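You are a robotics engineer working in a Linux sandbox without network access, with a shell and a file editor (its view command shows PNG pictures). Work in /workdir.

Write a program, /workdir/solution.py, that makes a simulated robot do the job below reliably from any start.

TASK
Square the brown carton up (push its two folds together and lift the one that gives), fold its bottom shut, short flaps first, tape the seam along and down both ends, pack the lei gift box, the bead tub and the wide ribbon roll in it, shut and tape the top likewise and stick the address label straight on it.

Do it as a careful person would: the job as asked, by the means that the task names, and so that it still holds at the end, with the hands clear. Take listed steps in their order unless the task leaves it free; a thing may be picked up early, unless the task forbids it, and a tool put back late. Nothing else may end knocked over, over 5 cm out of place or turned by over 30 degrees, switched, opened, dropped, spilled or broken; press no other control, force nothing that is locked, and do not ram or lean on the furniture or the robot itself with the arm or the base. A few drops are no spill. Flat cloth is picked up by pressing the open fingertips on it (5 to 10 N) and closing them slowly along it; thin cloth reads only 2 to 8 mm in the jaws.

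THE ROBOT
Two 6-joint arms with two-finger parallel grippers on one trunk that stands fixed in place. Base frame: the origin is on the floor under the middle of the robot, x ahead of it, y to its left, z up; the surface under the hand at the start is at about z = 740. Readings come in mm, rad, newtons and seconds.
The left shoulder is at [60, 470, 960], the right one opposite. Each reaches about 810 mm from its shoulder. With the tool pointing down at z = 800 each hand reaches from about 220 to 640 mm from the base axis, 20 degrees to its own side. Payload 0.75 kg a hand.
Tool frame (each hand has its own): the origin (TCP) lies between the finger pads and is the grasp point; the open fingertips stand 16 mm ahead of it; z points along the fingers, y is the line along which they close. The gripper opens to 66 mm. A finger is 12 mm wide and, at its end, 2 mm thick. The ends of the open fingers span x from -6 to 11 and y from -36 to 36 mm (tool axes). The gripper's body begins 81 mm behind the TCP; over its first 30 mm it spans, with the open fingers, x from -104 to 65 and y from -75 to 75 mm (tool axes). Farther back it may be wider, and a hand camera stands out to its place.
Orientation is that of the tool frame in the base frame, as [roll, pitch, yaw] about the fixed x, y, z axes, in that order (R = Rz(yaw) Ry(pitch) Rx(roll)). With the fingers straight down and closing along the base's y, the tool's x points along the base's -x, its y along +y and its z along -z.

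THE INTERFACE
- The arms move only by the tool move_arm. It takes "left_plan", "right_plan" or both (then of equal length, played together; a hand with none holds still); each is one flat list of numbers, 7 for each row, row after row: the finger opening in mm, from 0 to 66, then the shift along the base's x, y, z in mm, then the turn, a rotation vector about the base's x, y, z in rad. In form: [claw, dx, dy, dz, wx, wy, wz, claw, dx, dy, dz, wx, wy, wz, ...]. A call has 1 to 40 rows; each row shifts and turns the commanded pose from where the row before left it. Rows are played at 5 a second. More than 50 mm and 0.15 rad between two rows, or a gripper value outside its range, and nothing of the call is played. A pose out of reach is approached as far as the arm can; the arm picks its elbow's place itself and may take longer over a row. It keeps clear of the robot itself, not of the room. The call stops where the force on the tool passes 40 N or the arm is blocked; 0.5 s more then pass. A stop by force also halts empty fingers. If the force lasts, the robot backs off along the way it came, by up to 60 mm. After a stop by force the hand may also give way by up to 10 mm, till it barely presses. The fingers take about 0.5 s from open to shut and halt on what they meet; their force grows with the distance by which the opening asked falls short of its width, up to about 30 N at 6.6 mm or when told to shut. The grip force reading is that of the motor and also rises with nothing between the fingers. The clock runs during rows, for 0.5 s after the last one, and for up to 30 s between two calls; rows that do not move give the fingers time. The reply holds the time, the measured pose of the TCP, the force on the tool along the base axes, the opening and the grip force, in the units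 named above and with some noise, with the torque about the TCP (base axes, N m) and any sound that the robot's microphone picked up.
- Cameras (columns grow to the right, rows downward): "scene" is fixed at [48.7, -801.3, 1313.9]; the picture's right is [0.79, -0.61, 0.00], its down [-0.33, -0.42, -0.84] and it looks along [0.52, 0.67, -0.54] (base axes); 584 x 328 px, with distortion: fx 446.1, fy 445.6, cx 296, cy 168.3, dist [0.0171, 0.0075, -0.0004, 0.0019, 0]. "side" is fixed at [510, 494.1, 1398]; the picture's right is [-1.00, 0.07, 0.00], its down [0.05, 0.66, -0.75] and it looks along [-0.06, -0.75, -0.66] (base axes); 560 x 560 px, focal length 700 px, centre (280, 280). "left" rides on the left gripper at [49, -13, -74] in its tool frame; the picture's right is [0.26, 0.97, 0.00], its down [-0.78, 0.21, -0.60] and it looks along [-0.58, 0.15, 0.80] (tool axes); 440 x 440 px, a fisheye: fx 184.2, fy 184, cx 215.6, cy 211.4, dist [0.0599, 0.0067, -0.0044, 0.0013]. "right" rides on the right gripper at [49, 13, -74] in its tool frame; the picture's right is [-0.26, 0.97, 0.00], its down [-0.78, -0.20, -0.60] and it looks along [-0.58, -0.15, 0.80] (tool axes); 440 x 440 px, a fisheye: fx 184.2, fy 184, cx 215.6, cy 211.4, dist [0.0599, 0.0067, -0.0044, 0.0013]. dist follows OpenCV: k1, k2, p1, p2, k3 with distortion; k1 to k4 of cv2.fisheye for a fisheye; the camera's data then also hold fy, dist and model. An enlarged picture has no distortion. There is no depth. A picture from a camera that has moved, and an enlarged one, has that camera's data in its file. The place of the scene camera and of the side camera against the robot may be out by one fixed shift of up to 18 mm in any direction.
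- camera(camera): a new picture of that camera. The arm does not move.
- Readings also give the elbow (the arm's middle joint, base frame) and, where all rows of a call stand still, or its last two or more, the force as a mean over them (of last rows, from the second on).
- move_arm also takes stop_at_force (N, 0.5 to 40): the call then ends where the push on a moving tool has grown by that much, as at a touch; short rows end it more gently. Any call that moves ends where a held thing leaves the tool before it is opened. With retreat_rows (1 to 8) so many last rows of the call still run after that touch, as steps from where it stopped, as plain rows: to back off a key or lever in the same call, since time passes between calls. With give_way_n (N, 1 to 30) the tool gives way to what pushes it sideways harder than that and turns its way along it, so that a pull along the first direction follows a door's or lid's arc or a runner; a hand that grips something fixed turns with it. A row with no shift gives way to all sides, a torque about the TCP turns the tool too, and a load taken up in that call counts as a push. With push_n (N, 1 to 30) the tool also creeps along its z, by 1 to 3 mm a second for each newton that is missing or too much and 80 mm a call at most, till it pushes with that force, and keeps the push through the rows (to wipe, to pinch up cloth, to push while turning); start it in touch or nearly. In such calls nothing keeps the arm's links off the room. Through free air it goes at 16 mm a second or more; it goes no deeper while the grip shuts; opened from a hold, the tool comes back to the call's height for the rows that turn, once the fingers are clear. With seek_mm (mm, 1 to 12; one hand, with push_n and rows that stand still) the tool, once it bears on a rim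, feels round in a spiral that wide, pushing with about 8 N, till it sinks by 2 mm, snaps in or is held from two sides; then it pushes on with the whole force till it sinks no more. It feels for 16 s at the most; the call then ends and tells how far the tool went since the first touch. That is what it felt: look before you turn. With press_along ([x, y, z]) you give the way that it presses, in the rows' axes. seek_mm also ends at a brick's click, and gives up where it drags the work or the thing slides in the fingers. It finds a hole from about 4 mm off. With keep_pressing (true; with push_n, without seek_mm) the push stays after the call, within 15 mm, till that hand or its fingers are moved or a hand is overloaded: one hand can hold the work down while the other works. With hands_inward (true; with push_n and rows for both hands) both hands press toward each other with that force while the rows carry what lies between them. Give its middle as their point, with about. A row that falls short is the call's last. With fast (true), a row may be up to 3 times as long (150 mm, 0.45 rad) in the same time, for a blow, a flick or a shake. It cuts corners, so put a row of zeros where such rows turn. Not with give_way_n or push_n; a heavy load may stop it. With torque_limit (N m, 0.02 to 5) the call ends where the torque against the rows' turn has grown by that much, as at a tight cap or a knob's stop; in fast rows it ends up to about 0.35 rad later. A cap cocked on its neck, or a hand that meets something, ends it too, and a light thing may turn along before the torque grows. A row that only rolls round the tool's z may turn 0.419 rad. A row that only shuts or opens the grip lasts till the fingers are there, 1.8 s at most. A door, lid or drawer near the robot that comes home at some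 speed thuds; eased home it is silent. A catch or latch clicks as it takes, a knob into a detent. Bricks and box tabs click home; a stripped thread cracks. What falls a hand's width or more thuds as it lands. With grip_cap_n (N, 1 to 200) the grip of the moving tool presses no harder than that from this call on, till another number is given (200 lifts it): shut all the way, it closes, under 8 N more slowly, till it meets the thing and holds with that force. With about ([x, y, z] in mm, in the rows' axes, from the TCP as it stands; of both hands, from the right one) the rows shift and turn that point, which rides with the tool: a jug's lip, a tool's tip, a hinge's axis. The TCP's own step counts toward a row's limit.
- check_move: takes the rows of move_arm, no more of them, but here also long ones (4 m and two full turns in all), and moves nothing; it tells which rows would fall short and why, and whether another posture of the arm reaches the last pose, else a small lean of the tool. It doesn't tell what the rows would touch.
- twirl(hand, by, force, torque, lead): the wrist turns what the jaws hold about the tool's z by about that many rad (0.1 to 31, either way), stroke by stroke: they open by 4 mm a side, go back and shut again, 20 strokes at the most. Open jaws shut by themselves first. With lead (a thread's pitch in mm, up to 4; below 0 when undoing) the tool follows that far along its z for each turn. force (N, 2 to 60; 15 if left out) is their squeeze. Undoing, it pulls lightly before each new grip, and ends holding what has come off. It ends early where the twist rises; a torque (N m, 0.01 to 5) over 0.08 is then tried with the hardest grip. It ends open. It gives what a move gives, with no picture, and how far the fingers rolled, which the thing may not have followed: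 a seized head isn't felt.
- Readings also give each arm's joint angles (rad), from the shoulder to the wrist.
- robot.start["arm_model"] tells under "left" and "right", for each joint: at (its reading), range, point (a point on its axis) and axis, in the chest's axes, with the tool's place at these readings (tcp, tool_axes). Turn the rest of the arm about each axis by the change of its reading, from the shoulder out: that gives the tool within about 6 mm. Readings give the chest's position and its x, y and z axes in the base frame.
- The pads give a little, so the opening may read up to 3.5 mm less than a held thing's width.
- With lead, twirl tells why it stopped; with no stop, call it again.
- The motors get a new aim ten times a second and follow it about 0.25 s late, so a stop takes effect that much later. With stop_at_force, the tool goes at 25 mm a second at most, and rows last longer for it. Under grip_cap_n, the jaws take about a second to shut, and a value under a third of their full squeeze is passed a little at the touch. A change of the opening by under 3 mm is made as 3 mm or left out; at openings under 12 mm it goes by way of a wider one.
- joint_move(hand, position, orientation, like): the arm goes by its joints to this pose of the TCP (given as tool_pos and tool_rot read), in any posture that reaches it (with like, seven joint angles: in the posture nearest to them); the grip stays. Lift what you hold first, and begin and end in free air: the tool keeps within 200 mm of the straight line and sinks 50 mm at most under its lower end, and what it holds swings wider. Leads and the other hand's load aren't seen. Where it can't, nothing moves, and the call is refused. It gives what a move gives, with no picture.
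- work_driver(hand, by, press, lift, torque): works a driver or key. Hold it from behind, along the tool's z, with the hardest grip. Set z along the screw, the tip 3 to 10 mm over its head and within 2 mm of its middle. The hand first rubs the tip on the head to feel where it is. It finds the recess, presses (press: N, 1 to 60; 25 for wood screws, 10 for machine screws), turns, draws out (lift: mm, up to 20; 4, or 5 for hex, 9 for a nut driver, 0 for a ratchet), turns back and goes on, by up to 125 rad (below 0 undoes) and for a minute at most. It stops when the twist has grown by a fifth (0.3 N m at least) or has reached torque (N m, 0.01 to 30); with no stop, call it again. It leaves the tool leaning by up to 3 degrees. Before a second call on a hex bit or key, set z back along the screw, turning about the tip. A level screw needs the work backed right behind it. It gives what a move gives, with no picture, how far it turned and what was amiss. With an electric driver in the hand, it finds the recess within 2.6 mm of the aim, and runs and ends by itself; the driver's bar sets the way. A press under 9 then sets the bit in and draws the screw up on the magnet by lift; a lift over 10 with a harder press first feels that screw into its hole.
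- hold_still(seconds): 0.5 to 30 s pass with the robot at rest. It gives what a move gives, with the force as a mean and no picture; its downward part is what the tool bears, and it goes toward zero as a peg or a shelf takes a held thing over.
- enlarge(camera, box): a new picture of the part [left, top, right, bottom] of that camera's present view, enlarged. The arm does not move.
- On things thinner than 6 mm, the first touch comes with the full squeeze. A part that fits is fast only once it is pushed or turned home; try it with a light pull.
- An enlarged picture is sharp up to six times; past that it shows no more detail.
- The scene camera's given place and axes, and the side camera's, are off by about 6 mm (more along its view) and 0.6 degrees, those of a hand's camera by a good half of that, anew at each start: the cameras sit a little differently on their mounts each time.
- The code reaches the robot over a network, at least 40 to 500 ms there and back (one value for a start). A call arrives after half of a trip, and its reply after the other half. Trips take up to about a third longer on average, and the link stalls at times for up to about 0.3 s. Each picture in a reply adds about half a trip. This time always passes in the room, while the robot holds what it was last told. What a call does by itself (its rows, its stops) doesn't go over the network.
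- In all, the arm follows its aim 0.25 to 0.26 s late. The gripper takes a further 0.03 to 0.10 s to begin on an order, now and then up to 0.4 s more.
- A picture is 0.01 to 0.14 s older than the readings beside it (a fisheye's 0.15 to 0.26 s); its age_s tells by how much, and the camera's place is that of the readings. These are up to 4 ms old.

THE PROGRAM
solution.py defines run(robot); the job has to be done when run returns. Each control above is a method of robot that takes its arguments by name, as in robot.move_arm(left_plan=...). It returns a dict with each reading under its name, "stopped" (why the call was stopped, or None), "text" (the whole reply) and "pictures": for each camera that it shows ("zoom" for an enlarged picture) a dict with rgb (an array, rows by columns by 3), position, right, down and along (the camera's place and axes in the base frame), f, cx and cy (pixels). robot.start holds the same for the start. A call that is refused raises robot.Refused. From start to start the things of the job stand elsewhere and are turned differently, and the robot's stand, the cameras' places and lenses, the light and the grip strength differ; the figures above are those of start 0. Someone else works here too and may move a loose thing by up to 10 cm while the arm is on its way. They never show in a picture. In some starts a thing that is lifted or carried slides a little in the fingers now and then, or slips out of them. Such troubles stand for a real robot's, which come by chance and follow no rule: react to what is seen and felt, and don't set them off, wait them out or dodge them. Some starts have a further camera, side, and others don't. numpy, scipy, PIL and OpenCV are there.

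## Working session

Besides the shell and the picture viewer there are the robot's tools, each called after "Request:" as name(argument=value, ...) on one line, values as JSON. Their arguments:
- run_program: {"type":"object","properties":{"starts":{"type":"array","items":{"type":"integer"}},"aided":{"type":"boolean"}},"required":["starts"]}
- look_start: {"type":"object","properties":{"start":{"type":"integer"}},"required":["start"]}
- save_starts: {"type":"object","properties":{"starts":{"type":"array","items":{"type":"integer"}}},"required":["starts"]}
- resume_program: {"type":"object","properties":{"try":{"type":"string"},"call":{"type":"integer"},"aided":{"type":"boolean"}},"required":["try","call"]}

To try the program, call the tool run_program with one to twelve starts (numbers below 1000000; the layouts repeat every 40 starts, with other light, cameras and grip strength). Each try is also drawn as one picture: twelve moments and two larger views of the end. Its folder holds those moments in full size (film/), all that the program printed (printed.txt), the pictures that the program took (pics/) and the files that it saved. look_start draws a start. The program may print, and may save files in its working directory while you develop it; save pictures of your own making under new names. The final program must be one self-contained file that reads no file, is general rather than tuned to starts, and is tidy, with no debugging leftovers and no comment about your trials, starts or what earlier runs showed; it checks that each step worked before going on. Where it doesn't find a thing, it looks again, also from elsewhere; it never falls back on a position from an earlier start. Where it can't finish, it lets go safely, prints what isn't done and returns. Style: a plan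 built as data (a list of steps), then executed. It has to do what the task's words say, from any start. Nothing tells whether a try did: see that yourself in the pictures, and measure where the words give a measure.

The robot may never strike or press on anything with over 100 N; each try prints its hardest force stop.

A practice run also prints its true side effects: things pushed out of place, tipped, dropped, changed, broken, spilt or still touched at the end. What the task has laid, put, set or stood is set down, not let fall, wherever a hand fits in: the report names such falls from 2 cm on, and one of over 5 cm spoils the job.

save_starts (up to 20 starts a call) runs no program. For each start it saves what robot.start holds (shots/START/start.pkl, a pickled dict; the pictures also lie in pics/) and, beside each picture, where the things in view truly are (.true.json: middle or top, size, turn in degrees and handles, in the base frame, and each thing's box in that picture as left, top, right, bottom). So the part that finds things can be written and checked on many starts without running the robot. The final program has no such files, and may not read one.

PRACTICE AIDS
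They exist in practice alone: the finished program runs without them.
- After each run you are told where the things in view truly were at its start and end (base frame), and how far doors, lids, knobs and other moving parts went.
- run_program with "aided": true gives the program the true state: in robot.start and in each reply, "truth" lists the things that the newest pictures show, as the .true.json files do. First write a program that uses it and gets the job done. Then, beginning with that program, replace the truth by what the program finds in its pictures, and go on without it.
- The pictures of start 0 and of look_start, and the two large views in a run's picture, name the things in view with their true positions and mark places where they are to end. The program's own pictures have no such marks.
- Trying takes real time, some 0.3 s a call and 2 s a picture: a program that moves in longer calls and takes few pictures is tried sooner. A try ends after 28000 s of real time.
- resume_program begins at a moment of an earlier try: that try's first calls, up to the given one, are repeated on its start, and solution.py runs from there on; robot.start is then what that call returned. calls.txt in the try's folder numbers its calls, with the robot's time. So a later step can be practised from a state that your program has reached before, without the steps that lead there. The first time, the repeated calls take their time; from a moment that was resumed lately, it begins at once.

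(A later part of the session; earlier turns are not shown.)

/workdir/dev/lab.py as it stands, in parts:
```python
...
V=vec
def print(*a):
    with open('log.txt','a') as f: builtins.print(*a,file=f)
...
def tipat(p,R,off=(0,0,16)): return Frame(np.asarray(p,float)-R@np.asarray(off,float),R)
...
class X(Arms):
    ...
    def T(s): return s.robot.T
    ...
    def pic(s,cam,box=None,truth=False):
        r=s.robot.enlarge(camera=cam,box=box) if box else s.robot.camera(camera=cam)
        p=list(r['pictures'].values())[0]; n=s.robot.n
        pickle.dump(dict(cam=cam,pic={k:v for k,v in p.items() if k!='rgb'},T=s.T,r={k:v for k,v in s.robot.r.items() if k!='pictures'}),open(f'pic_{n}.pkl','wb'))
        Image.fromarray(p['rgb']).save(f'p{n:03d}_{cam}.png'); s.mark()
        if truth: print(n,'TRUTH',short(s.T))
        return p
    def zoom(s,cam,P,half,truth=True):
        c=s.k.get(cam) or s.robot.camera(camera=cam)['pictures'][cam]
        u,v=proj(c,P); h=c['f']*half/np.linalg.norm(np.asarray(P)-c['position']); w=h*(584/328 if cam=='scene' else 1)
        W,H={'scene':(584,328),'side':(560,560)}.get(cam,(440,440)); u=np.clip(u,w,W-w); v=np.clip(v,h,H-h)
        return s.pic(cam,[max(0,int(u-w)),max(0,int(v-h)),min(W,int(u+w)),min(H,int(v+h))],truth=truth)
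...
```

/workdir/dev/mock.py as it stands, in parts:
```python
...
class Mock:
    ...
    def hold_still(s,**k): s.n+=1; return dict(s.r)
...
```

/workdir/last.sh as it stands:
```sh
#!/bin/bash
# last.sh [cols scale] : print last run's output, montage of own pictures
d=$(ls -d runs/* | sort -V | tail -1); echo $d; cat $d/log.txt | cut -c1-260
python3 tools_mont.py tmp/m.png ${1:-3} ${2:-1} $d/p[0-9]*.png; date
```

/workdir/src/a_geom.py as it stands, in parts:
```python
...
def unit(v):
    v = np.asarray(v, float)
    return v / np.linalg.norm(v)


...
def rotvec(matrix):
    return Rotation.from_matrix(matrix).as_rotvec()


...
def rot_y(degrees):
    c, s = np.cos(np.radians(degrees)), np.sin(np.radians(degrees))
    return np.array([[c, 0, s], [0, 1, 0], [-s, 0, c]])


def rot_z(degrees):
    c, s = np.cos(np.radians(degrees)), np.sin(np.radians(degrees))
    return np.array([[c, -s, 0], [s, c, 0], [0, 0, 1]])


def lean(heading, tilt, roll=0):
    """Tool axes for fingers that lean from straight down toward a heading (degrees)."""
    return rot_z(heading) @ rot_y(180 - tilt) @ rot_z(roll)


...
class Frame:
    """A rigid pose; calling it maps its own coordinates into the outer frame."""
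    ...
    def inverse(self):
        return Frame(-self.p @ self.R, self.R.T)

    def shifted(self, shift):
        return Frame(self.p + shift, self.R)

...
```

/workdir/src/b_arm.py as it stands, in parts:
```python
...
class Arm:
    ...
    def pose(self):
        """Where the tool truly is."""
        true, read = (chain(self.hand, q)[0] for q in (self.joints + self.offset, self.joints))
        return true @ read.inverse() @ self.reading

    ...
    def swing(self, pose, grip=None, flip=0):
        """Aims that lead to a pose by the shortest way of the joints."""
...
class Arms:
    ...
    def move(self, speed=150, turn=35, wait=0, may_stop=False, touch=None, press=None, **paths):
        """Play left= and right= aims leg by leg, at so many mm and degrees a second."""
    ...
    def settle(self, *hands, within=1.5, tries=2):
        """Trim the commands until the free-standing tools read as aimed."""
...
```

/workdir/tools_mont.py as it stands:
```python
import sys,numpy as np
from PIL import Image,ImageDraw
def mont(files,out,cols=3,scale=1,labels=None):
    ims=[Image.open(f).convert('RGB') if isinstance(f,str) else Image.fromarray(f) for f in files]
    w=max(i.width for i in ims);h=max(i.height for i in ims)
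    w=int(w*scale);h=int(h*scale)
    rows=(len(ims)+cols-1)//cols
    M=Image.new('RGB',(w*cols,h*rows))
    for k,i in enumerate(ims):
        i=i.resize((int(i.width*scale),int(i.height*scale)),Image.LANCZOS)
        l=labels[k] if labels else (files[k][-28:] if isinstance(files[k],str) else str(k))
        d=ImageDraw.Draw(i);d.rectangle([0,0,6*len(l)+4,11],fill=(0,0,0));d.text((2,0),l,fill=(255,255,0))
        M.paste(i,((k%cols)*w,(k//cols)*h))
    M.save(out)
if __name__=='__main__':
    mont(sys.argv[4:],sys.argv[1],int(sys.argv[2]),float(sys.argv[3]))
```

View /workdir/tmp/m.png

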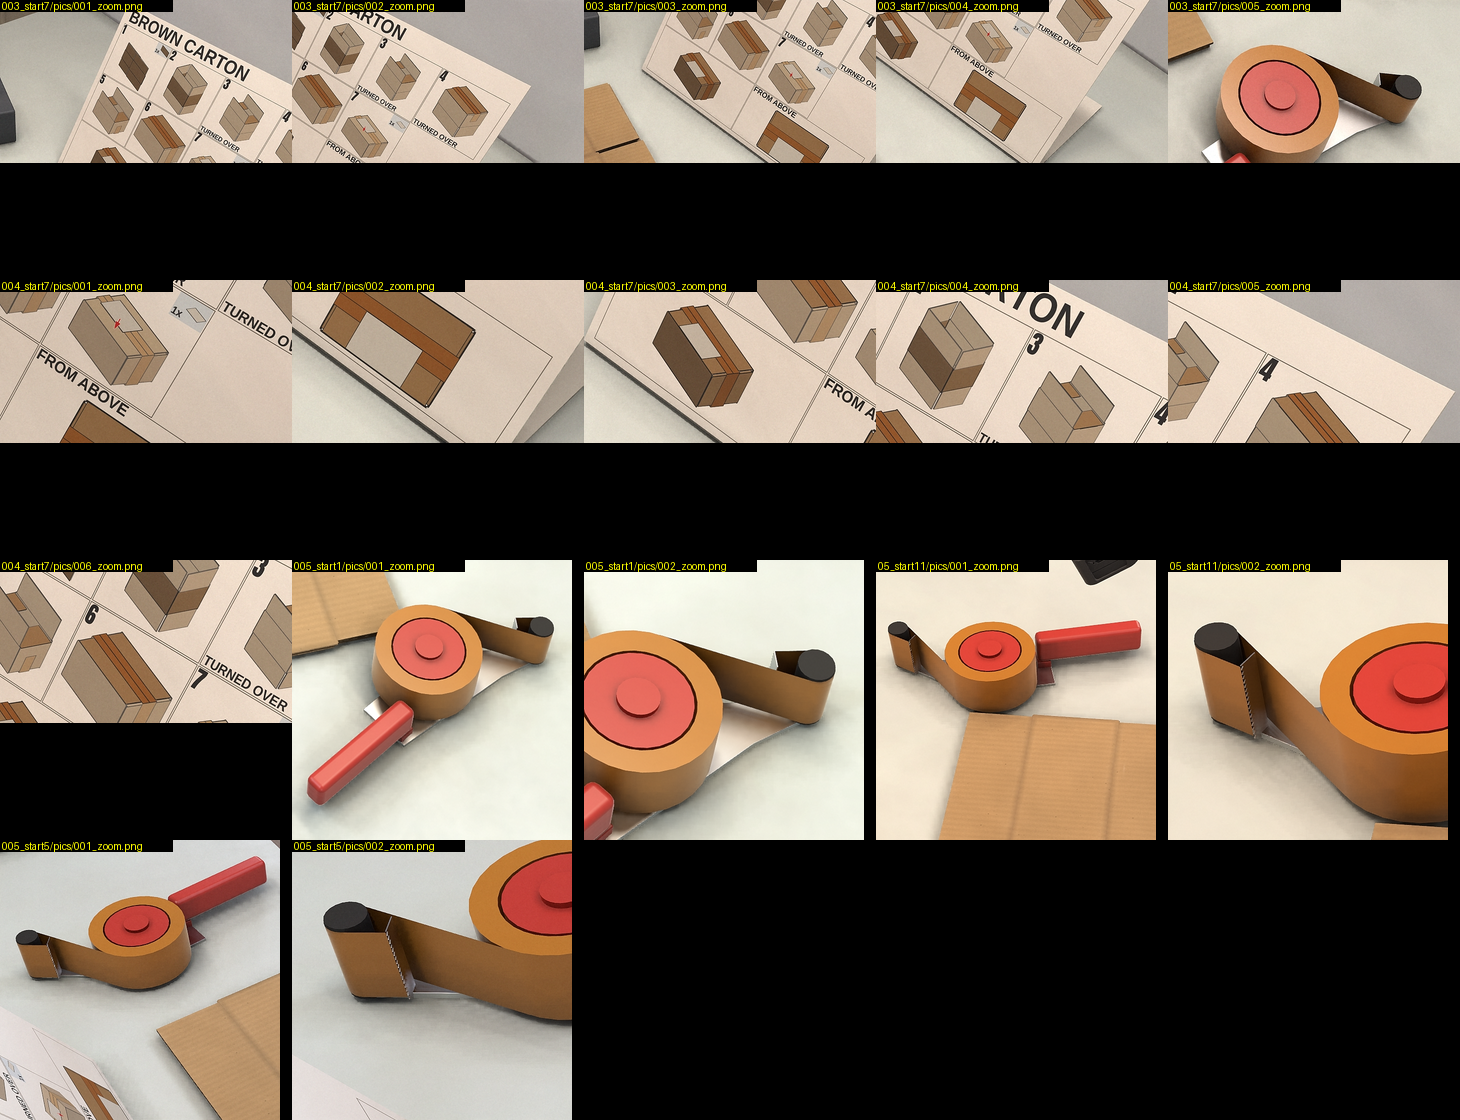

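```bash
cd /workdir && sed -n 1,14p runs/047_start16/solution.py; cat >> dev/lab.py <<'E'
GR=V(-43,-17,-4); RO=V(141.5,-50.5,-1)
def boxpose(T,z=None):
    t=T['brown carton']; R=rot_z(t['yaw']); p=V(*t['centre'])+R@V(0,76.6,0)
    return Frame(p,R)
def gpose(x,h='right'):
    g=x.T['red tape gun']; c=V(*g['centre']); d=V(*g['handles'][0])-c; R=x[h].pose.R
    G=Rotation.align_vectors([unit(d),R[:,1]],[unit([-94.5,-17,0]),[0,1,0]],weights=[10,1])[0].as_matrix()
    F=Frame(c,G); H=x[h].pose.inverse()@F
    print('   roller',F(RO),'axis',np.round(G[:,2],2).tolist(),'tilt',g['tilt'],'inhand',H(RO),np.degrees(rotvec(H.R@np.diag([-1,1,-1]))),H(GR))
    return F
def gunat(box,p,ln):
    """gun frame with the roller centre at box point p, moving toward box -x, handle leaning forward by ln"""
    R=box.R@rot_y(-ln)@np.array([[0,1,0],[0,0,-1],[-1,0,0.]])
    return Frame(box(p)-R@RO,R)
def ismock(x): return type(x.robot.rb).__name__=='Mock'
E
cat > solution.py <<'E'
import sys; sys.path.insert(0,'/workdir/dev')
from lab import *
@guarded
def run(robot):
    x=X(robot,('057_start16',117)); L=x['left']; R=x['right']; x.quiet=True
    def look(): print('L',L.pose.p-L.aim.pose.p,L.force,'R',R.pose.p-R.aim.pose.p,R.force); x.zoom('side',(430,-110,880),220)
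    x.robot.hold_still(seconds=6)
    x.move(**{h:x[h].aim.pose.shifted(V(-25*s,0,70)) for h,s in (('left',1),('right',-1))},speed=40)
    G=x.k['gun']; P=Frame(G(GR),lean(G.yaw,0))
    x.move(right=[R.aim.pose.shifted(V(0,-120,30))]); x.move(right=R.swing(P.shifted(120*UP),50)+[P.shifted(45*UP)]); look()
    B=boxpose(x.T) if not ismock(x) else Frame((416,-126,866),rot_z(-101)); x.k['B']=B
    Rl=lean(B.yaw,20,180)
    x.move(left=L.swing(tipat(B(-80,0,125),Rl),66)); x.settle('left','right')
    x.move(left=Aim(tipat(B(-80,0,54),Rl),66,(0,0,-6)),right=P,speed=30); x.move(left=Aim(push=(0,0,-12)),right=Aim(grip=0),wait=4); look()
    x.move(right=P.shifted(200*UP),speed=60)
    H=Frame((0,0,0),rot_y(13)@np.diag([-1,1,-1.])); H=H.shifted(-H(GR)); x.k['H']=H
    x.move(right=R.swing(gunat(B,(200,0,30),0)@H.inverse())); x.pic('scene',truth=True)
    if not ismock(x): print(H(RO)); gpose(x)
    look()
E
python3 dev/mock.py 16
```

```text
import sys; sys.path.insert(0,'/workdir/dev')
from lab import *
@guarded
def run(robot):
    x=X(robot); x.cal(16); L=x['left']; R=x['right']; x.quiet=True
    x.move(right=Frame((440,-450,930),lean(0,0))); x.pic('right')
    g=x.T['red tape gun']; G=Frame(g['centre'],rot_z(g['yaw'])); D=lean(g['yaw'],0); p=G(-43,-17,-4); x.k['gun']=G.shifted(V(0,-170,0))
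    x.move(right=Aim(Frame(p+V(0,0,50),D),50)); x.move(right=Frame(p,D),speed=70); x.move(right=Aim(grip=0),wait=2)
    x.move(right=[Frame(p+V(0,0,80),D),Frame(p+V(0,-170,80),D),Frame(p+V(0,-170,1),D)],speed=80); x.move(right=[Aim(grip=50),Aim(),Aim(),Frame(p+V(0,-170,130),D)])
    C=Frame((479,-87,0),rot_z(-92))@Frame((-110,-127,0)); A=rot_z(-2); u,v=C.R[:,0],C.R[:,1]; x.quiet=False
    RL=A@aimed((0.5,-0.25,-1),(1,0,0)); K=(7,0,16); RH=lean(0,0,90); S=70
    x.move(left=L.swing(tipat(C(S,-18,830),RL,K),0),right=R.swing(tipat(C(200,160,850),RH),60))
    x.move(left=tipat(C(S,-18,752),RL,K),right=tipat(C(200,160,760),RH),speed=80)
    x.move(left=Aim(tipat(C(S,-18,741),RL,K),push=(0,0,-3)),right=Aim(tipat(C(200,160,751),RH),push=(0,0,-10)),speed=20); z0=L.pose(K)[2]; zr=R.pose(0,0,16)[2]-12; print('z0',z0,zr)Traceback (most recent call last):
  File "/workdir/dev/mock.py", line 45, in <module>
    runpy.run_path('/workdir/solution.py')['run'](Mock()); print('mock ok')
    ~~~~~~~~~~~~~~~~~~~~~~~~~~~~~~~~~~~~~~~~~~~~~^^^^^^^^
  File "/workdir/dev/lab.py", line 70, in run
    try: f(robot)
         ~^^^^^^^
  File "/workdir/solution.py", line 13, in run
    x.move(left=L.swing(tipat(B(-80,0,125),Rl),66)); x.settle('left','right')
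                ~~~~~~~^^^^^^^^^^^^^^^^^^^^^^^^^^^
  File "/workdir/src/b_arm.py", line 141, in swing
    raise Trouble(f"a place is out of the {self.hand} arm's reach")
b_arm.Trouble: a place is out of the left arm's reach
```

```bash
cd /workdir && sed -i 's/lean(B.yaw,20,180)/lean(B.yaw,38,0)/; s/B(-80,0,125)/B(-80,0,115)/' solution.py && python3 dev/mock.py 16
```

```text
mock ok
```

Request:
resume_program(try="057_start16", call=117, aided=true)

```text
start 16: the program ran to its end; ended at 362 s after 15 calls; force stops 0; side effects: order carton back bottom is still touched; order carton front bottom is still touched; order gun is still touched; picture: runs/058_start16/film.png
truly, at the start (base frame, mm): brown carton middle [479.0, -87.0, 742.0], turned -92.0 degrees; lei gift box middle [495.0, 193.0, 763.0], turned -97.0 degrees; brown carton inside top [434.0, -86.0, 818.0], turned -92.0 degrees; bead tub middle [427.0, 246.0, 767.0], turned -99.0 degrees; wide ribbon roll middle [414.0, 165.0, 764.0], turned -109.0 degrees; address label middle [626.0, 151.0, 815.0], turned -99.0 degrees; order tray middle [455.0, 199.0, 746.0], turned -99.0 degrees; brown carton front bottom flap middle [390.0, -84.0, 742.0], turned to 0.0 degrees (shut 90.0, open 0.0); brown carton back bottom flap middle [386.0, -234.0, 751.0], turned to 0.0 degrees (shut 90.0, open 0.0); brown carton left bottom flap middle [395.0, -49.0, 748.0], turned to 0.0 degrees (shut 90.0, open 0.0); brown carton right bottom flap middle [388.0, -269.0, 744.0], turned to -0.0 degrees (shut 90.0, open 0.0); brown carton back wall middle [474.0, -237.0, 751.0], turned to 178.0 degrees (shut 90.0, open 0.0); brown carton left wall middle [480.0, -52.0, 748.0], turned to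 2.0 degrees (shut 90.0, open 0.0); brown carton right wall middle [473.0, -272.0, 744.0], turned to 2.0 degrees (shut 90.0, open 0.0); label feeder middle [651.0, 146.0, 777.0], turned -99.0 degrees; brown carton left top flap middle [565.0, -54.0, 748.0], turned to 0.0 degrees (shut 90.0, open 0.0)
truly, at the end (base frame, mm): brown carton middle [339.0, -110.0, 866.0], turned -101.0 degrees; lei gift box middle [495.0, 193.0, 763.0], turned -97.0 degrees; brown carton inside top [415.0, -125.0, 911.0], turned -101.0 degrees; bead tub middle [427.0, 246.0, 767.0], turned -99.0 degrees; wide ribbon roll middle [414.0, 165.0, 764.0], turned -109.0 degrees; address label middle [626.0, 151.0, 815.0], turned -99.0 degrees; brown carton left bottom flap middle [428.0, -53.0, 913.0], turned to 90.0 degrees (shut 90.0, open 0.0); brown carton left wall middle [436.0, -15.0, 866.0], turned to 89.6 degrees (shut 90.0, open 0.0); red tape gun middle [380.0, -374.0, 1023.0], turned -13.0 degrees; brown carton front bottom flap middle [377.0, -117.0, 917.0], turned to 90.3 degrees (shut 90.0, open 0.0); brown carton back bottom flap middle [452.0, -133.0, 917.0], turned to 90.3 degrees (shut 90.0, open 0.0); brown carton back wall middle [490.0, -140.0, 866.0], turned to 90.4 degrees (shut 90.0, open 0.0); brown carton left top flap middle [436.0, -15.0, 781.0], turned to -0.0 degrees (shut 90.0, open 0.0); brown carton right bottom flap middle [401.0, -197.0, 913.0], turned to 90.0 degrees (shut 90.0, open 0.0); brown carton front top flap middle [341.0, -110.0, 778.0], turned to 2.4 degrees (shut 90.0, open 0.0); brown carton back top flap middle [490.0, -140.0, 778.0], turned to -0.3 degrees (shut 90.0, open 0.0)
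truly, parts that move: brown carton front bottom flap turns from 90 (shut) to 0 (open) degrees: 0 at the start, 0 to 90.3 on the way, 90.3 at the end; brown carton back bottom flap turns from 90 (shut) to 0 (open) degrees: 0 at the start, -1.1 to 90.3 on the way, 90.3 at the end; brown carton left bottom flap turns from 90 (shut) to 0 (open) degrees: 0 at the start, 0 to 143.6 on the way, 90 at the end; brown carton right bottom flap turns from 90 (shut) to 0 (open) degrees: -0 at the start, -0 to 142.6 on the way, 90 at the end; brown carton back wall turns from 90 (shut) to 0 (open) degrees: 178 at the start, 89.8 to 178 on the way, 90.4 at the end; brown carton left wall turns from 90 (shut) to 0 (open) degrees: 2 at the start, 2 to 90.2 on the way, 89.6 at the end; brown carton right wall turns from 90 (shut) to 0 (open) degrees: 2 at the start, 2 to 90.2 on the way, 89.6 at the end; brown carton left top flap turns from 90 (shut) to 0 (open) degrees: 0 at the start, 0 to 0 on the way, -0 at the end
```

```bash
cd /workdir && ./last.sh 3 0.8
```

```text
runs/058_start16
L [1.7 1.2 1.2] [ 0.9 -1.8 -1.6] R [ 2.  -1.6  2.4] [ 0.2 -0.3  0.9]
122 TRUTH Bb=52.5 Bf=52.5 Bl=87.4 Br=87.4 Tf=1.7 wl=89.6 wr=89.6 carton[340, -110, 866] y-101 t90
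L [-1.9  0.7  3.7] [ 0.8 -1.7 19. ] R [-0.8  0.   0.3] [ 0.5 -0.9  4.4]
128 TRUTH Bb=90.3 Bf=90.3 Bl=90 Br=90 Tf=2.2 wl=89.7 carton[339, -110, 866] y-101 t90
131 TRUTH Bb=90.3 Bf=90.3 Bl=90 Br=90 Tf=2.4 wl=89.6 carton[339, -110, 866] y-101 t90
[-180.4  -33.5   38.6]
   roller [ 438.  -335.7  889.8] axis [-0.92, 0.18, -0.34] tilt 109 inhand [-165.6  -31.5  103.4] [-0.1 34.2 -0.5] [-11.1   0.4   2. ]
L [-2.2  0.8  3.8] [ 1.4 -1.  18.9] R [-0.1  0.  -4.7] [ 2.5  3.1 -4.2]
132 TRUTH Bb=90.3 Bf=90.3 Bl=90 Br=90 Tf=2.4 wl=89.6 carton[339, -110, 866] y-101 t90
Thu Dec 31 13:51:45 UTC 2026
```

View /workdir/tmp/m.png

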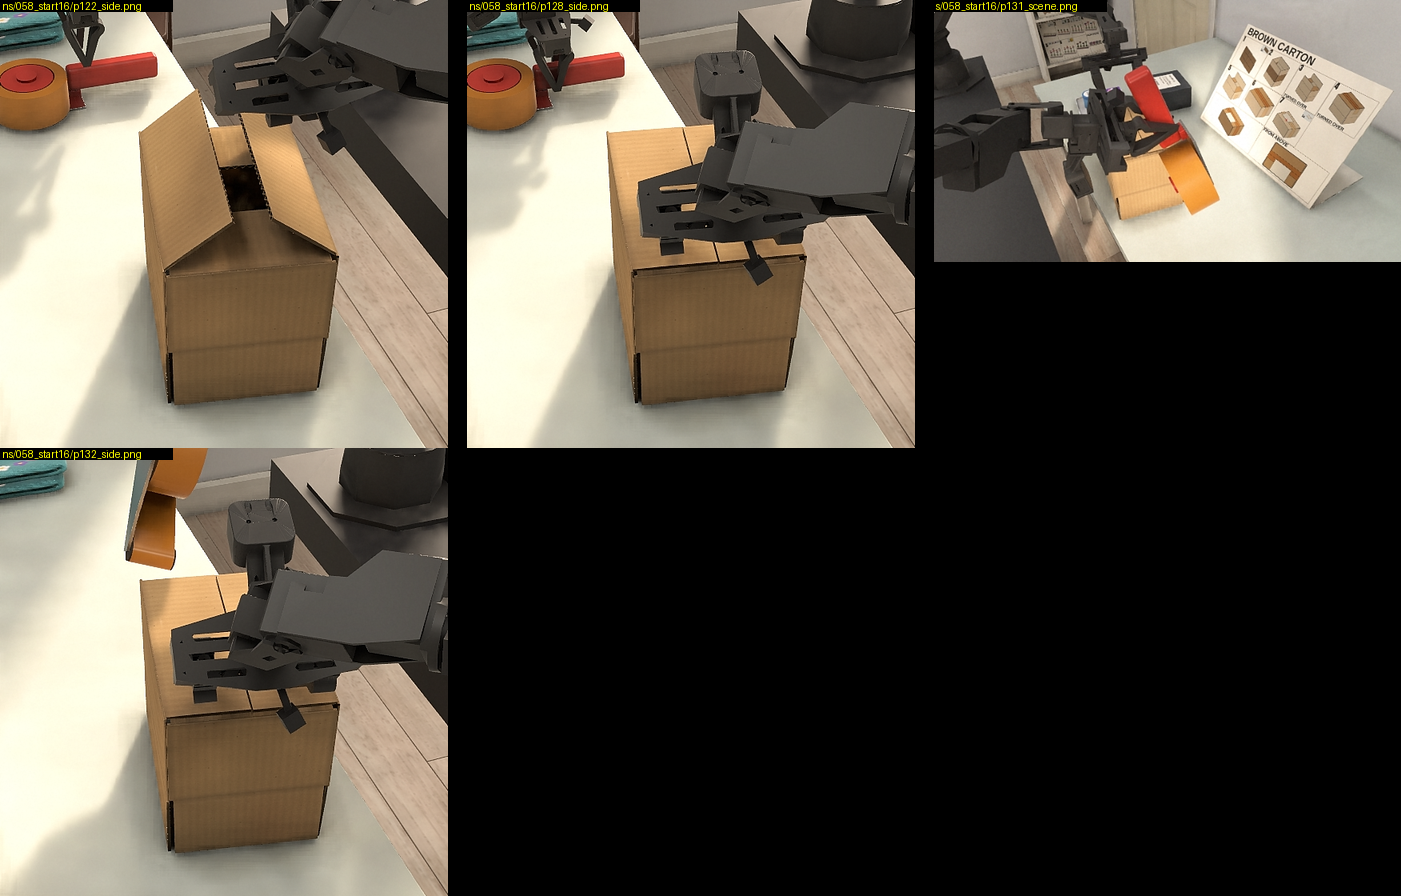

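```bash
cd /workdir; cat > solution.py <<'E'
import sys; sys.path.insert(0,'/workdir/dev')
from lab import *
@guarded
def run(robot):
    x=X(robot,('058_start16',131)); L=x['left']; R=x['right']; x.quiet=True
    B=x.k['B']; H=R.pose.inverse()@gpose(x); x.k['H']=H
    def look(p):
        print('L',L.pose.p-L.aim.pose.p,L.force,'R',R.pose.p-R.aim.pose.p,R.force); x.zoom('scene',B(p),130)
        if not ismock(x) and 'red tape gun' in x.T: print('   in box',B.inverse()(gpose(x)(RO)),[n for n in x.T if 'carton' not in n])
    def at(p,ln,F=(0,0,0)): return Aim(gunat(B,p,ln)@H.inverse(),0,B.R@V(*F)+3*UP)
    x.move(right=at((170,0,10),0)); x.settle('right'); look((130,0,60))
    x.move(right=at((126,0,4),0,(-3,0,0)),speed=20,wait=3); look((110,0,60))
    x.move(right=at((126,0,45),0,(-3,0,2)),speed=20); look((110,0,60))
    x.move(right=[at((122,0,62),10,(-3,0,0)),at((108,0,66),20,(-2,0,-5)),at((70,0,66),20,(-3,0,-8))],speed=20); look((80,0,60))
E
python3 dev/mock.py 16
```

```text
mock ok
```

Request:
resume_program(try="058_start16", call=131, aided=true)

```text
start 16: the program ran to its end; ended at 380 s after 10 calls; force stops 0; side effects: order carton back bottom is still touched; order carton front bottom is still touched; order gun is still touched; picture: runs/059_start16/film.png
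truly, at the start (base frame, mm): brown carton middle [479.0, -87.0, 742.0], turned -92.0 degrees; lei gift box middle [495.0, 193.0, 763.0], turned -97.0 degrees; brown carton inside top [434.0, -86.0, 818.0], turned -92.0 degrees; bead tub middle [427.0, 246.0, 767.0], turned -99.0 degrees; wide ribbon roll middle [414.0, 165.0, 764.0], turned -109.0 degrees; address label middle [626.0, 151.0, 815.0], turned -99.0 degrees; order tray middle [455.0, 199.0, 746.0], turned -99.0 degrees; brown carton front bottom flap middle [390.0, -84.0, 742.0], turned to 0.0 degrees (shut 90.0, open 0.0); brown carton back bottom flap middle [386.0, -234.0, 751.0], turned to 0.0 degrees (shut 90.0, open 0.0); brown carton left bottom flap middle [395.0, -49.0, 748.0], turned to 0.0 degrees (shut 90.0, open 0.0); brown carton right bottom flap middle [388.0, -269.0, 744.0], turned to -0.0 degrees (shut 90.0, open 0.0); brown carton back wall middle [474.0, -237.0, 751.0], turned to 178.0 degrees (shut 90.0, open 0.0); brown carton left wall middle [480.0, -52.0, 748.0], turned to 2.0 degrees (shut 90.0, open 0.0); brown carton right wall middle [473.0, -272.0, 744.0], turned to 2.0 degrees (shut 90.0, open 0.0); label feeder middle [651.0, 146.0, 777.0], turned -99.0 degrees; brown carton left top flap middle [565.0, -54.0, 748.0], turned to 0.0 degrees (shut 90.0, open 0.0)
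truly, at the end (base frame, mm): brown carton middle [339.0, -110.0, 866.0], turned -101.0 degrees; lei gift box middle [495.0, 193.0, 763.0], turned -97.0 degrees; brown carton inside top [414.0, -124.0, 911.0], turned -101.0 degrees; bead tub middle [427.0, 246.0, 767.0], turned -99.0 degrees; wide ribbon roll middle [414.0, 165.0, 764.0], turned -109.0 degrees; address label middle [626.0, 151.0, 815.0], turned -99.0 degrees; brown carton left bottom flap middle [428.0, -52.0, 913.0], turned to 90.0 degrees (shut 90.0, open 0.0); brown carton left wall middle [435.0, -15.0, 866.0], turned to 89.5 degrees (shut 90.0, open 0.0); red tape gun middle [401.0, -187.0, 1081.0], turned -99.0 degrees; brown carton front bottom flap middle [376.0, -117.0, 917.0], turned to 90.3 degrees (shut 90.0, open 0.0); brown carton back bottom flap middle [452.0, -133.0, 917.0], turned to 90.3 degrees (shut 90.0, open 0.0); brown carton back wall middle [490.0, -140.0, 866.0], turned to 90.5 degrees (shut 90.0, open 0.0); brown carton left top flap middle [435.0, -15.0, 781.0], turned to -0.0 degrees (shut 90.0, open 0.0); brown carton right bottom flap middle [401.0, -197.0, 913.0], turned to 90.0 degrees (shut 90.0, open 0.0); brown carton front top flap middle [341.0, -110.0, 778.0], turned to 2.6 degrees (shut 90.0, open 0.0); brown carton back top flap middle [490.0, -140.0, 778.0], turned to -0.6 degrees (shut 90.0, open 0.0)
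truly, parts that move: brown carton front bottom flap turns from 90 (shut) to 0 (open) degrees: 0 at the start, 0 to 90.3 on the way, 90.3 at the end; brown carton back bottom flap turns from 90 (shut) to 0 (open) degrees: 0 at the start, 0 to 90.3 on the way, 90.3 at the end; brown carton left bottom flap turns from 90 (shut) to 0 (open) degrees: 0 at the start, 0 to 90 on the way, 90 at the end; brown carton right bottom flap turns from 90 (shut) to 0 (open) degrees: -0 at the start, -0 to 90 on the way, 90 at the end; brown carton back wall turns from 90 (shut) to 0 (open) degrees: 178 at the start, 90.1 to 178 on the way, 90.5 at the end; brown carton left wall turns from 90 (shut) to 0 (open) degrees: 2 at the start, 2 to 89.9 on the way, 89.5 at the end; brown carton right wall turns from 90 (shut) to 0 (open) degrees: 2 at the start, 2 to 89.9 on the way, 89.6 at the end; brown carton left top flap turns from 90 (shut) to 0 (open) degrees: 0 at the start, 0 to 0 on the way, -0 at the end
```

```bash
cd /workdir && ./last.sh 2 1
```

```text
runs/059_start16
   roller [ 438.  -335.7  889.8] axis [-0.92, 0.18, -0.34] tilt 109 inhand [-165.6  -31.5  103.4] [-0.1 34.2 -0.5] [-11.1   0.4   2. ]
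L [-2.5  1.1  3.5] [ 2.1 -2.  19.7] R [0.9 1.7 0.8] [-0.3  0.6 -3.4]
135 TRUTH Bb=90.3 Bf=90.3 Bl=90 Br=90 Tf=2.4 wl=89.6 carton[339, -110, 866] y-101 t90
   roller [ 382.3 -289.9  874.3] axis [-0.98, 0.19, 0.01] tilt 89 inhand [-168.2  -30.5  104.2] [-0.3 33.9 -0.9] [-12.9   0.1   3.6]
   in box [168.6  -0.8   8.3] ['lei gift box', 'bead tub', 'wide ribbon roll', 'address label', 'red tape gun']
L [-2.5  1.1  3.5] [ 1.1 -1.1 19.3] R [0.  4.1 0.2] [-2.4 -4.6 -5.1]
137 TRUTH Bb=90.3 Bf=90.3 Bl=90 Br=90 Tf=2.4 wl=89.6 carton[339, -110, 866] y-101 t90
   roller [ 389.6 -248.8  867.3] axis [-0.99, 0.16, -0.0] tilt 90 inhand [-167.6  -31.2  104.5] [-0.2 34.1 -0.6] [-12.8   0.1   3.3]
   in box [126.8  -1.4   1.3] ['lei gift box', 'bead tub', 'wide ribbon roll', 'address label', 'red tape gun']
L [-2.5  1.2  3.5] [ 1.5 -1.4 19.7] R [1.2 5.5 0.9] [ 0.5 -0.9 -7. ]
139 TRUTH Bb=90.3 Bf=90.3 Bl=90 Br=90 Tf=2.4 wl=89.5 carton[339, -110, 866] y-101 t90
   roller [ 388.9 -250.5  908.3] axis [-0.99, 0.16, 0.01] tilt 90 inhand [-168.7  -29.5  103.7] [-0.4 33.6 -1.3] [-12.8  -0.4   3.5]
   in box [128.6  -1.8  42.3] ['lei gift box', 'bead tub', 'wide ribbon roll', 'address label', 'red tape gun']
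L [-2.7  1.1  3.4] [ 1.2 -1.3 18.9] R [-1.2  7.1 -0.4] [-1.4 -3.3  3.3]
141 TRUTH Bb=90.3 Bf=90.3 Bl=90 Br=90 Tf=2.6 wl=89.5 carton[339, -110, 866] y-101 t90
   roller [ 401.  -195.5  931. ] axis [-0.99, 0.16, -0.0] tilt 90 inhand [-168.2  -30.2  104. ] [-0.4 33.8 -1.3] [-12.7  -1.1   3.3]
   in box [72.3 -0.4 65. ] ['lei gift box', 'bead tub', 'wide ribbon roll', 'address label', 'red tape gun']
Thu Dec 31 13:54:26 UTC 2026
```

View /workdir/tmp/m.png

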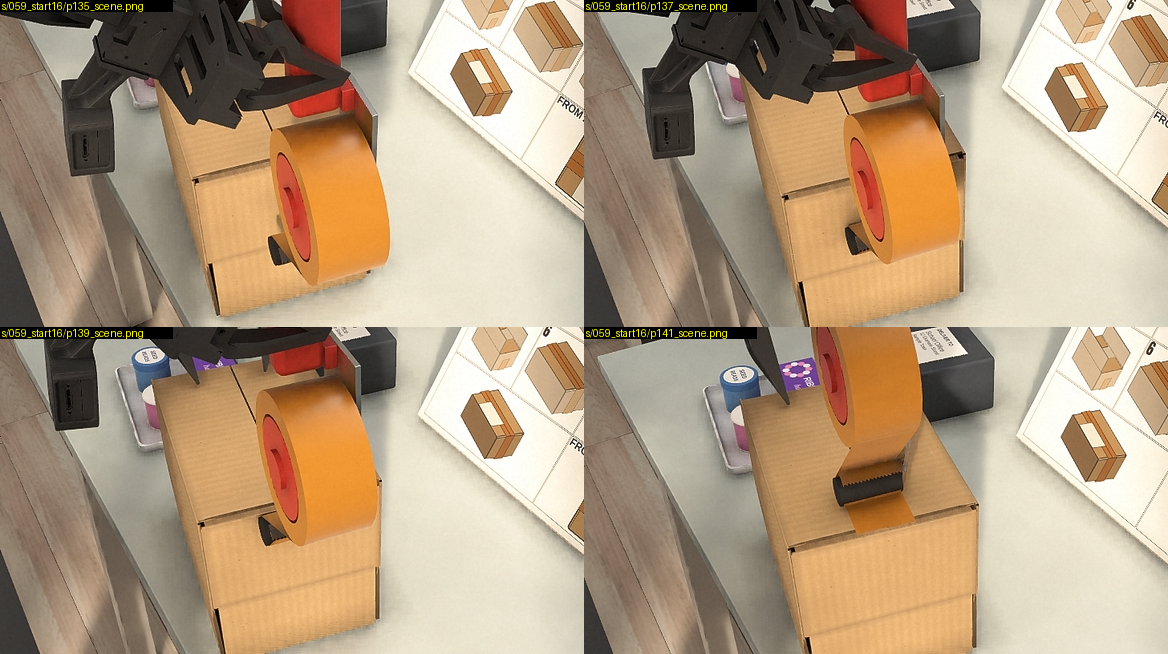

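```bash
cd /workdir; cat > solution.py <<'E'
import sys; sys.path.insert(0,'/workdir/dev')
from lab import *
@guarded
def run(robot):
    x=X(robot,('059_start16',135)); L=x['left']; R=x['right']; x.quiet=True
    B=x.k['B']; H=x.k['H']
    def look(p):
        print('L',L.pose.p-L.aim.pose.p,L.force,'R',R.pose.p-R.aim.pose.p,R.force); x.zoom('scene',B(p),130)
        if not ismock(x) and 'red tape gun' in x.T: print('   in box',B.inverse()(gpose(x)(RO)),[n for n in x.T if 'tape' in n])
    def at(p,ln,F=(0,0,0)): return Aim(gunat(B,p,ln)@H.inverse(),0,B.R@V(*F)+3*UP)
    x.move(right=at((120,0,6),0,(-4,0,0)),speed=20,wait=3); look((110,0,60))
    x.move(right=at((120,0,45),0,(-4,0,2)),speed=20); look((110,0,60))
    x.move(right=[at((118,0,62),10,(-4,0,0)),at((108,0,66),20,(-3,0,-5)),at((70,0,66),20,(-4,0,-8))],speed=20); look((80,0,60))
    x.move(right=[at((20,0,66),10,(-4,0,-8))],speed=20); look((40,0,60))
    x.move(left=L.aim.pose.shifted(V(0,70,50)),speed=30); look((40,0,60)); x.zoom('side',(430,-110,880),220)
E
python3 dev/mock.py 16
```

```text
mock ok
```

Request:
resume_program(try="059_start16", call=135, aided=true)

```text
start 16: the program ran to its end; ended at 386 s after 11 calls; force stops 0; side effects: order gun is still touched; picture: runs/060_start16/film.png
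truly, at the start (base frame, mm): brown carton middle [479.0, -87.0, 742.0], turned -92.0 degrees; lei gift box middle [495.0, 193.0, 763.0], turned -97.0 degrees; brown carton inside top [434.0, -86.0, 818.0], turned -92.0 degrees; bead tub middle [427.0, 246.0, 767.0], turned -99.0 degrees; wide ribbon roll middle [414.0, 165.0, 764.0], turned -109.0 degrees; address label middle [626.0, 151.0, 815.0], turned -99.0 degrees; order tray middle [455.0, 199.0, 746.0], turned -99.0 degrees; brown carton front bottom flap middle [390.0, -84.0, 742.0], turned to 0.0 degrees (shut 90.0, open 0.0); brown carton back bottom flap middle [386.0, -234.0, 751.0], turned to 0.0 degrees (shut 90.0, open 0.0); brown carton left bottom flap middle [395.0, -49.0, 748.0], turned to 0.0 degrees (shut 90.0, open 0.0); brown carton right bottom flap middle [388.0, -269.0, 744.0], turned to -0.0 degrees (shut 90.0, open 0.0); brown carton back wall middle [474.0, -237.0, 751.0], turned to 178.0 degrees (shut 90.0, open 0.0); brown carton left wall middle [480.0, -52.0, 748.0], turned to 2.0 degrees (shut 90.0, open 0.0); brown carton right wall middle [473.0, -272.0, 744.0], turned to 2.0 degrees (shut 90.0, open 0.0); label feeder middle [651.0, 146.0, 777.0], turned -99.0 degrees; brown carton left top flap middle [565.0, -54.0, 748.0], turned to 0.0 degrees (shut 90.0, open 0.0)
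truly, at the end (base frame, mm): brown carton middle [337.0, -106.0, 866.0], turned -99.0 degrees; lei gift box middle [495.0, 193.0, 763.0], turned -97.0 degrees; brown carton inside top [413.0, -119.0, 911.0], turned -99.0 degrees; bead tub middle [427.0, 246.0, 767.0], turned -99.0 degrees; wide ribbon roll middle [414.0, 165.0, 764.0], turned -109.0 degrees; address label middle [626.0, 151.0, 815.0], turned -99.0 degrees; red tape gun middle [402.0, -156.0, 1078.0], turned -102.0 degrees; brown carton left bottom flap middle [425.0, -47.0, 913.0], turned to 90.1 degrees (shut 90.0, open 0.0); brown carton left wall middle [431.0, -9.0, 866.0], turned to 89.5 degrees (shut 90.0, open 0.0); brown carton front bottom flap middle [375.0, -113.0, 917.0], turned to 90.3 degrees (shut 90.0, open 0.0); brown carton back bottom flap middle [451.0, -126.0, 917.0], turned to 90.3 degrees (shut 90.0, open 0.0); brown carton left top flap middle [431.0, -9.0, 782.0], turned to -0.0 degrees (shut 90.0, open 0.0); brown carton back wall middle [489.0, -132.0, 866.0], turned to 90.5 degrees (shut 90.0, open 0.0); brown carton right bottom flap middle [401.0, -192.0, 913.0], turned to 90.0 degrees (shut 90.0, open 0.0); brown carton front top flap middle [340.0, -107.0, 778.0], turned to 3.5 degrees (shut 90.0, open 0.0); brown carton back top flap middle [490.0, -133.0, 778.0], turned to -1.4 degrees (shut 90.0, open 0.0)
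truly, parts that move: brown carton front bottom flap turns from 90 (shut) to 0 (open) degrees: 0 at the start, 0 to 90.3 on the way, 90.3 at the end; brown carton back bottom flap turns from 90 (shut) to 0 (open) degrees: 0 at the start, 0 to 90.3 on the way, 90.3 at the end; brown carton left bottom flap turns from 90 (shut) to 0 (open) degrees: 0 at the start, 0 to 90.1 on the way, 90.1 at the end; brown carton right bottom flap turns from 90 (shut) to 0 (open) degrees: -0 at the start, -0 to 90 on the way, 90 at the end; brown carton back wall turns from 90 (shut) to 0 (open) degrees: 178 at the start, 90.4 to 178 on the way, 90.5 at the end; brown carton left wall turns from 90 (shut) to 0 (open) degrees: 2 at the start, 2 to 89.6 on the way, 89.5 at the end; brown carton right wall turns from 90 (shut) to 0 (open) degrees: 2 at the start, 2 to 2 on the way, 2 at the end; brown carton left top flap turns from 90 (shut) to 0 (open) degrees: 0 at the start, 0 to 0 on the way, -0 at the end
```

```bash
cd /workdir && ./last.sh 3 0.8
```

```text
runs/060_start16
L [-2.5  1.1  3.5] [ 0.8 -0.7 19.4] R [-0.2  2.4 -0. ] [-2.5 -5.8 -4.6]
137 TRUTH Bb=90.3 Bf=90.3 Bl=90 Br=90 Tf=2.4 wl=89.6 carton[339, -110, 866] y-101 t90
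   roller [ 388.5 -248.5  868.3] axis [-0.99, 0.15, 0.01] tilt 90 inhand [-168.7  -29.   103.8] [-0.4 33.6 -1.3] [-12.7   0.2   3.8]
   in box [126.7  -2.6   2.3] ['red tape gun']
L [-2.5  1.3  3.6] [-0.5  0.2 19.8] R [1.7 5.1 1.4] [ 1.7 -1.  -5.7]
139 TRUTH Bb=90.3 Bf=90.3 Bl=90 Br=90 Tf=2.4 wl=89.5 carton[339, -110, 867] y-101 t90
   roller [ 391.6 -249.6  909.5] axis [-0.99, 0.15, -0.0] tilt 90 inhand [-167.   -27.6  104.4] [-0.5 34.2 -1.8] [-11.9  -0.    2.7]
   in box [127.2   0.7  43.5] ['red tape gun']
L [-3.   1.2  3.4] [-0.6 -1.  17.9] R [-1.9  9.1 -0.7] [-1.8 -4.1  3.6]
141 TRUTH Bb=90.3 Bf=90.3 Bl=90 Br=90 Tf=2.8 wl=89.5 carton[339, -110, 866] y-101 t90
   roller [ 402.1 -193.8  930. ] axis [-0.99, 0.15, -0.01] tilt 90 inhand [-168.   -29.7  105.8] [-0.5 34.3 -1.6] [-13.2  -1.5   3.7]
   in box [70.4  0.4 64. ] ['red tape gun']
L [-3.   1.2  3.4] [-1.2  1.4 20.3] R [-3.4 10.7  1.2] [-0.2 -0.5  2.8]
143 TRUTH Bb=90.3 Bf=90.3 Bl=90.1 Br=90 Tf=2.8 wl=89.5 carton[339, -110, 866] y-101 t90
   roller [ 406.2 -138.2  930.2] axis [-0.99, 0.15, 0.01] tilt 90 inhand [-169.9  -28.2  103.3] [-0.5 33.4 -1.8] [-13.4  -0.8   3.7]
   in box [15.  -6.2 64.2] ['red tape gun']
L [-1.9 -0.8 -0.2] [ 4.9 -4.5  0. ] R [-4.5 12.2  1.8] [0.3 0.6 1.2]
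145 TRUTH Bb=90.3 Bf=90.3 Bl=90.1 Br=90 Tf=3.5 wl=89.5 carton[337, -106, 866] y-99 t90
   roller [ 406.  -130.   930.1] axis [-0.99, 0.16, 0.01] tilt 90 inhand [-170.3  -29.4  103.7] [-0.4 33.4 -1.4] [-13.9  -0.5   4.3]
   in box [ 7.  -8.  64.1] ['red tape gun']
146 TRUTH Bb=90.3 Bf=90.3 Bl=90.1 Br=90 Tf=3.5 wl=89.5 carton[337, -106, 866] y-99 t90
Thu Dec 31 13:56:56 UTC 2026
```

View /workdir/tmp/m.png

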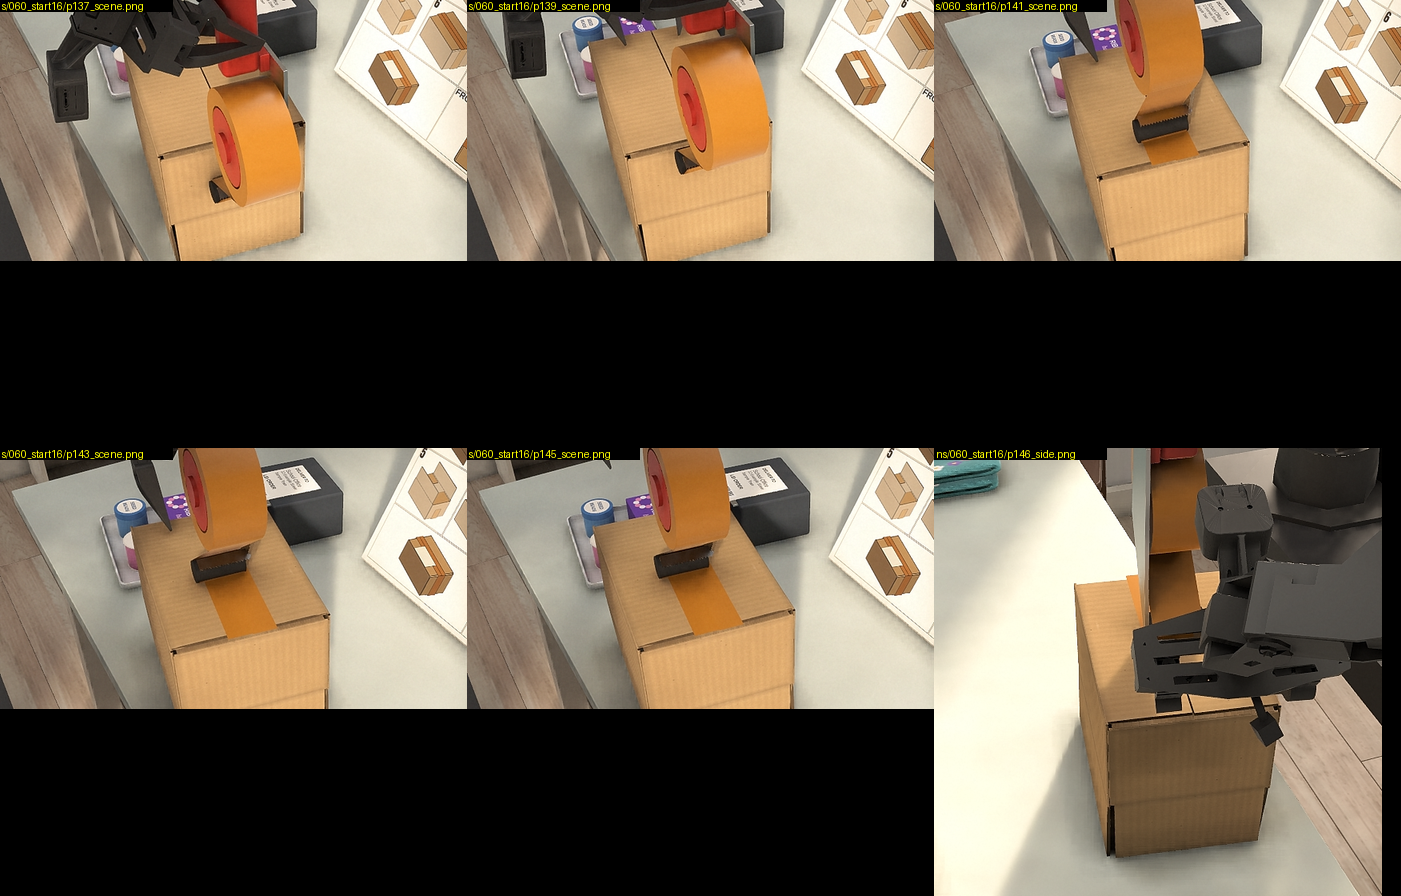

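```bash
cd /workdir; cat > solution.py <<'E'
import sys; sys.path.insert(0,'/workdir/dev')
from lab import *
@guarded
def run(robot):
    x=X(robot,('059_start16',135)); L=x['left']; R=x['right']; x.quiet=True
    B=x.k['B']; H=x.k['H']
    def look(p):
        x.zoom('scene',B(p),90,truth=False)
    def at(p,ln,F=(0,0,0)): return Aim(gunat(B,p,ln)@H.inverse(),0,B.R@V(*F)+3*UP)
    for ln,F in ((-20,4),(-40,2),(-40,6),(-60,3),(-60,8),(-80,8)):
        x.move(right=at((140,0,6),ln)); x.move(right=at((124,0,6),ln,(-F,0,0)),speed=20,wait=3); f=R.force
        x.move(right=at((124,0,26),ln,(-F,0,0)),speed=20,wait=2); print(ln,F,R.pose.p-R.aim.pose.p,f,R.force); look((120,0,30))
        x.move(right=at((140,0,30),ln),speed=20); look((120,0,30))
E
python3 dev/mock.py 16
```

```text
call 142 right {'sing'} [  8. -36. 156. -38.  -7. -97.]
call 143 right {'sing'} [  15.  -34.  155.   13.   -7. -145.]
call 144 right {'jump', 'sing'} [  15.  -37.  152. -111.    3.  -21.]
call 146 right {'sing'} [   8.  -39.  153. -109.   -4.  -26.]
call 148 right {'jump', 'sing'} [  8. -36. 156. -38.  -7. -97.]
call 149 right {'sing'} [  16.  -34.  155.   13.   -7. -145.]
mock ok
```

```bash
cd /workdir && sed -i 's/((-20,4),(-40,2),(-40,6),(-60,3),(-60,8),(-80,8))/((-15,4),(-32,2),(-32,5),(-32,8),(-45,8))/' solution.py && python3 dev/mock.py 16
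```

```text
call 160 right {'sing'} [  1. -33. 160. -46. -19. -89.]
mock ok
```

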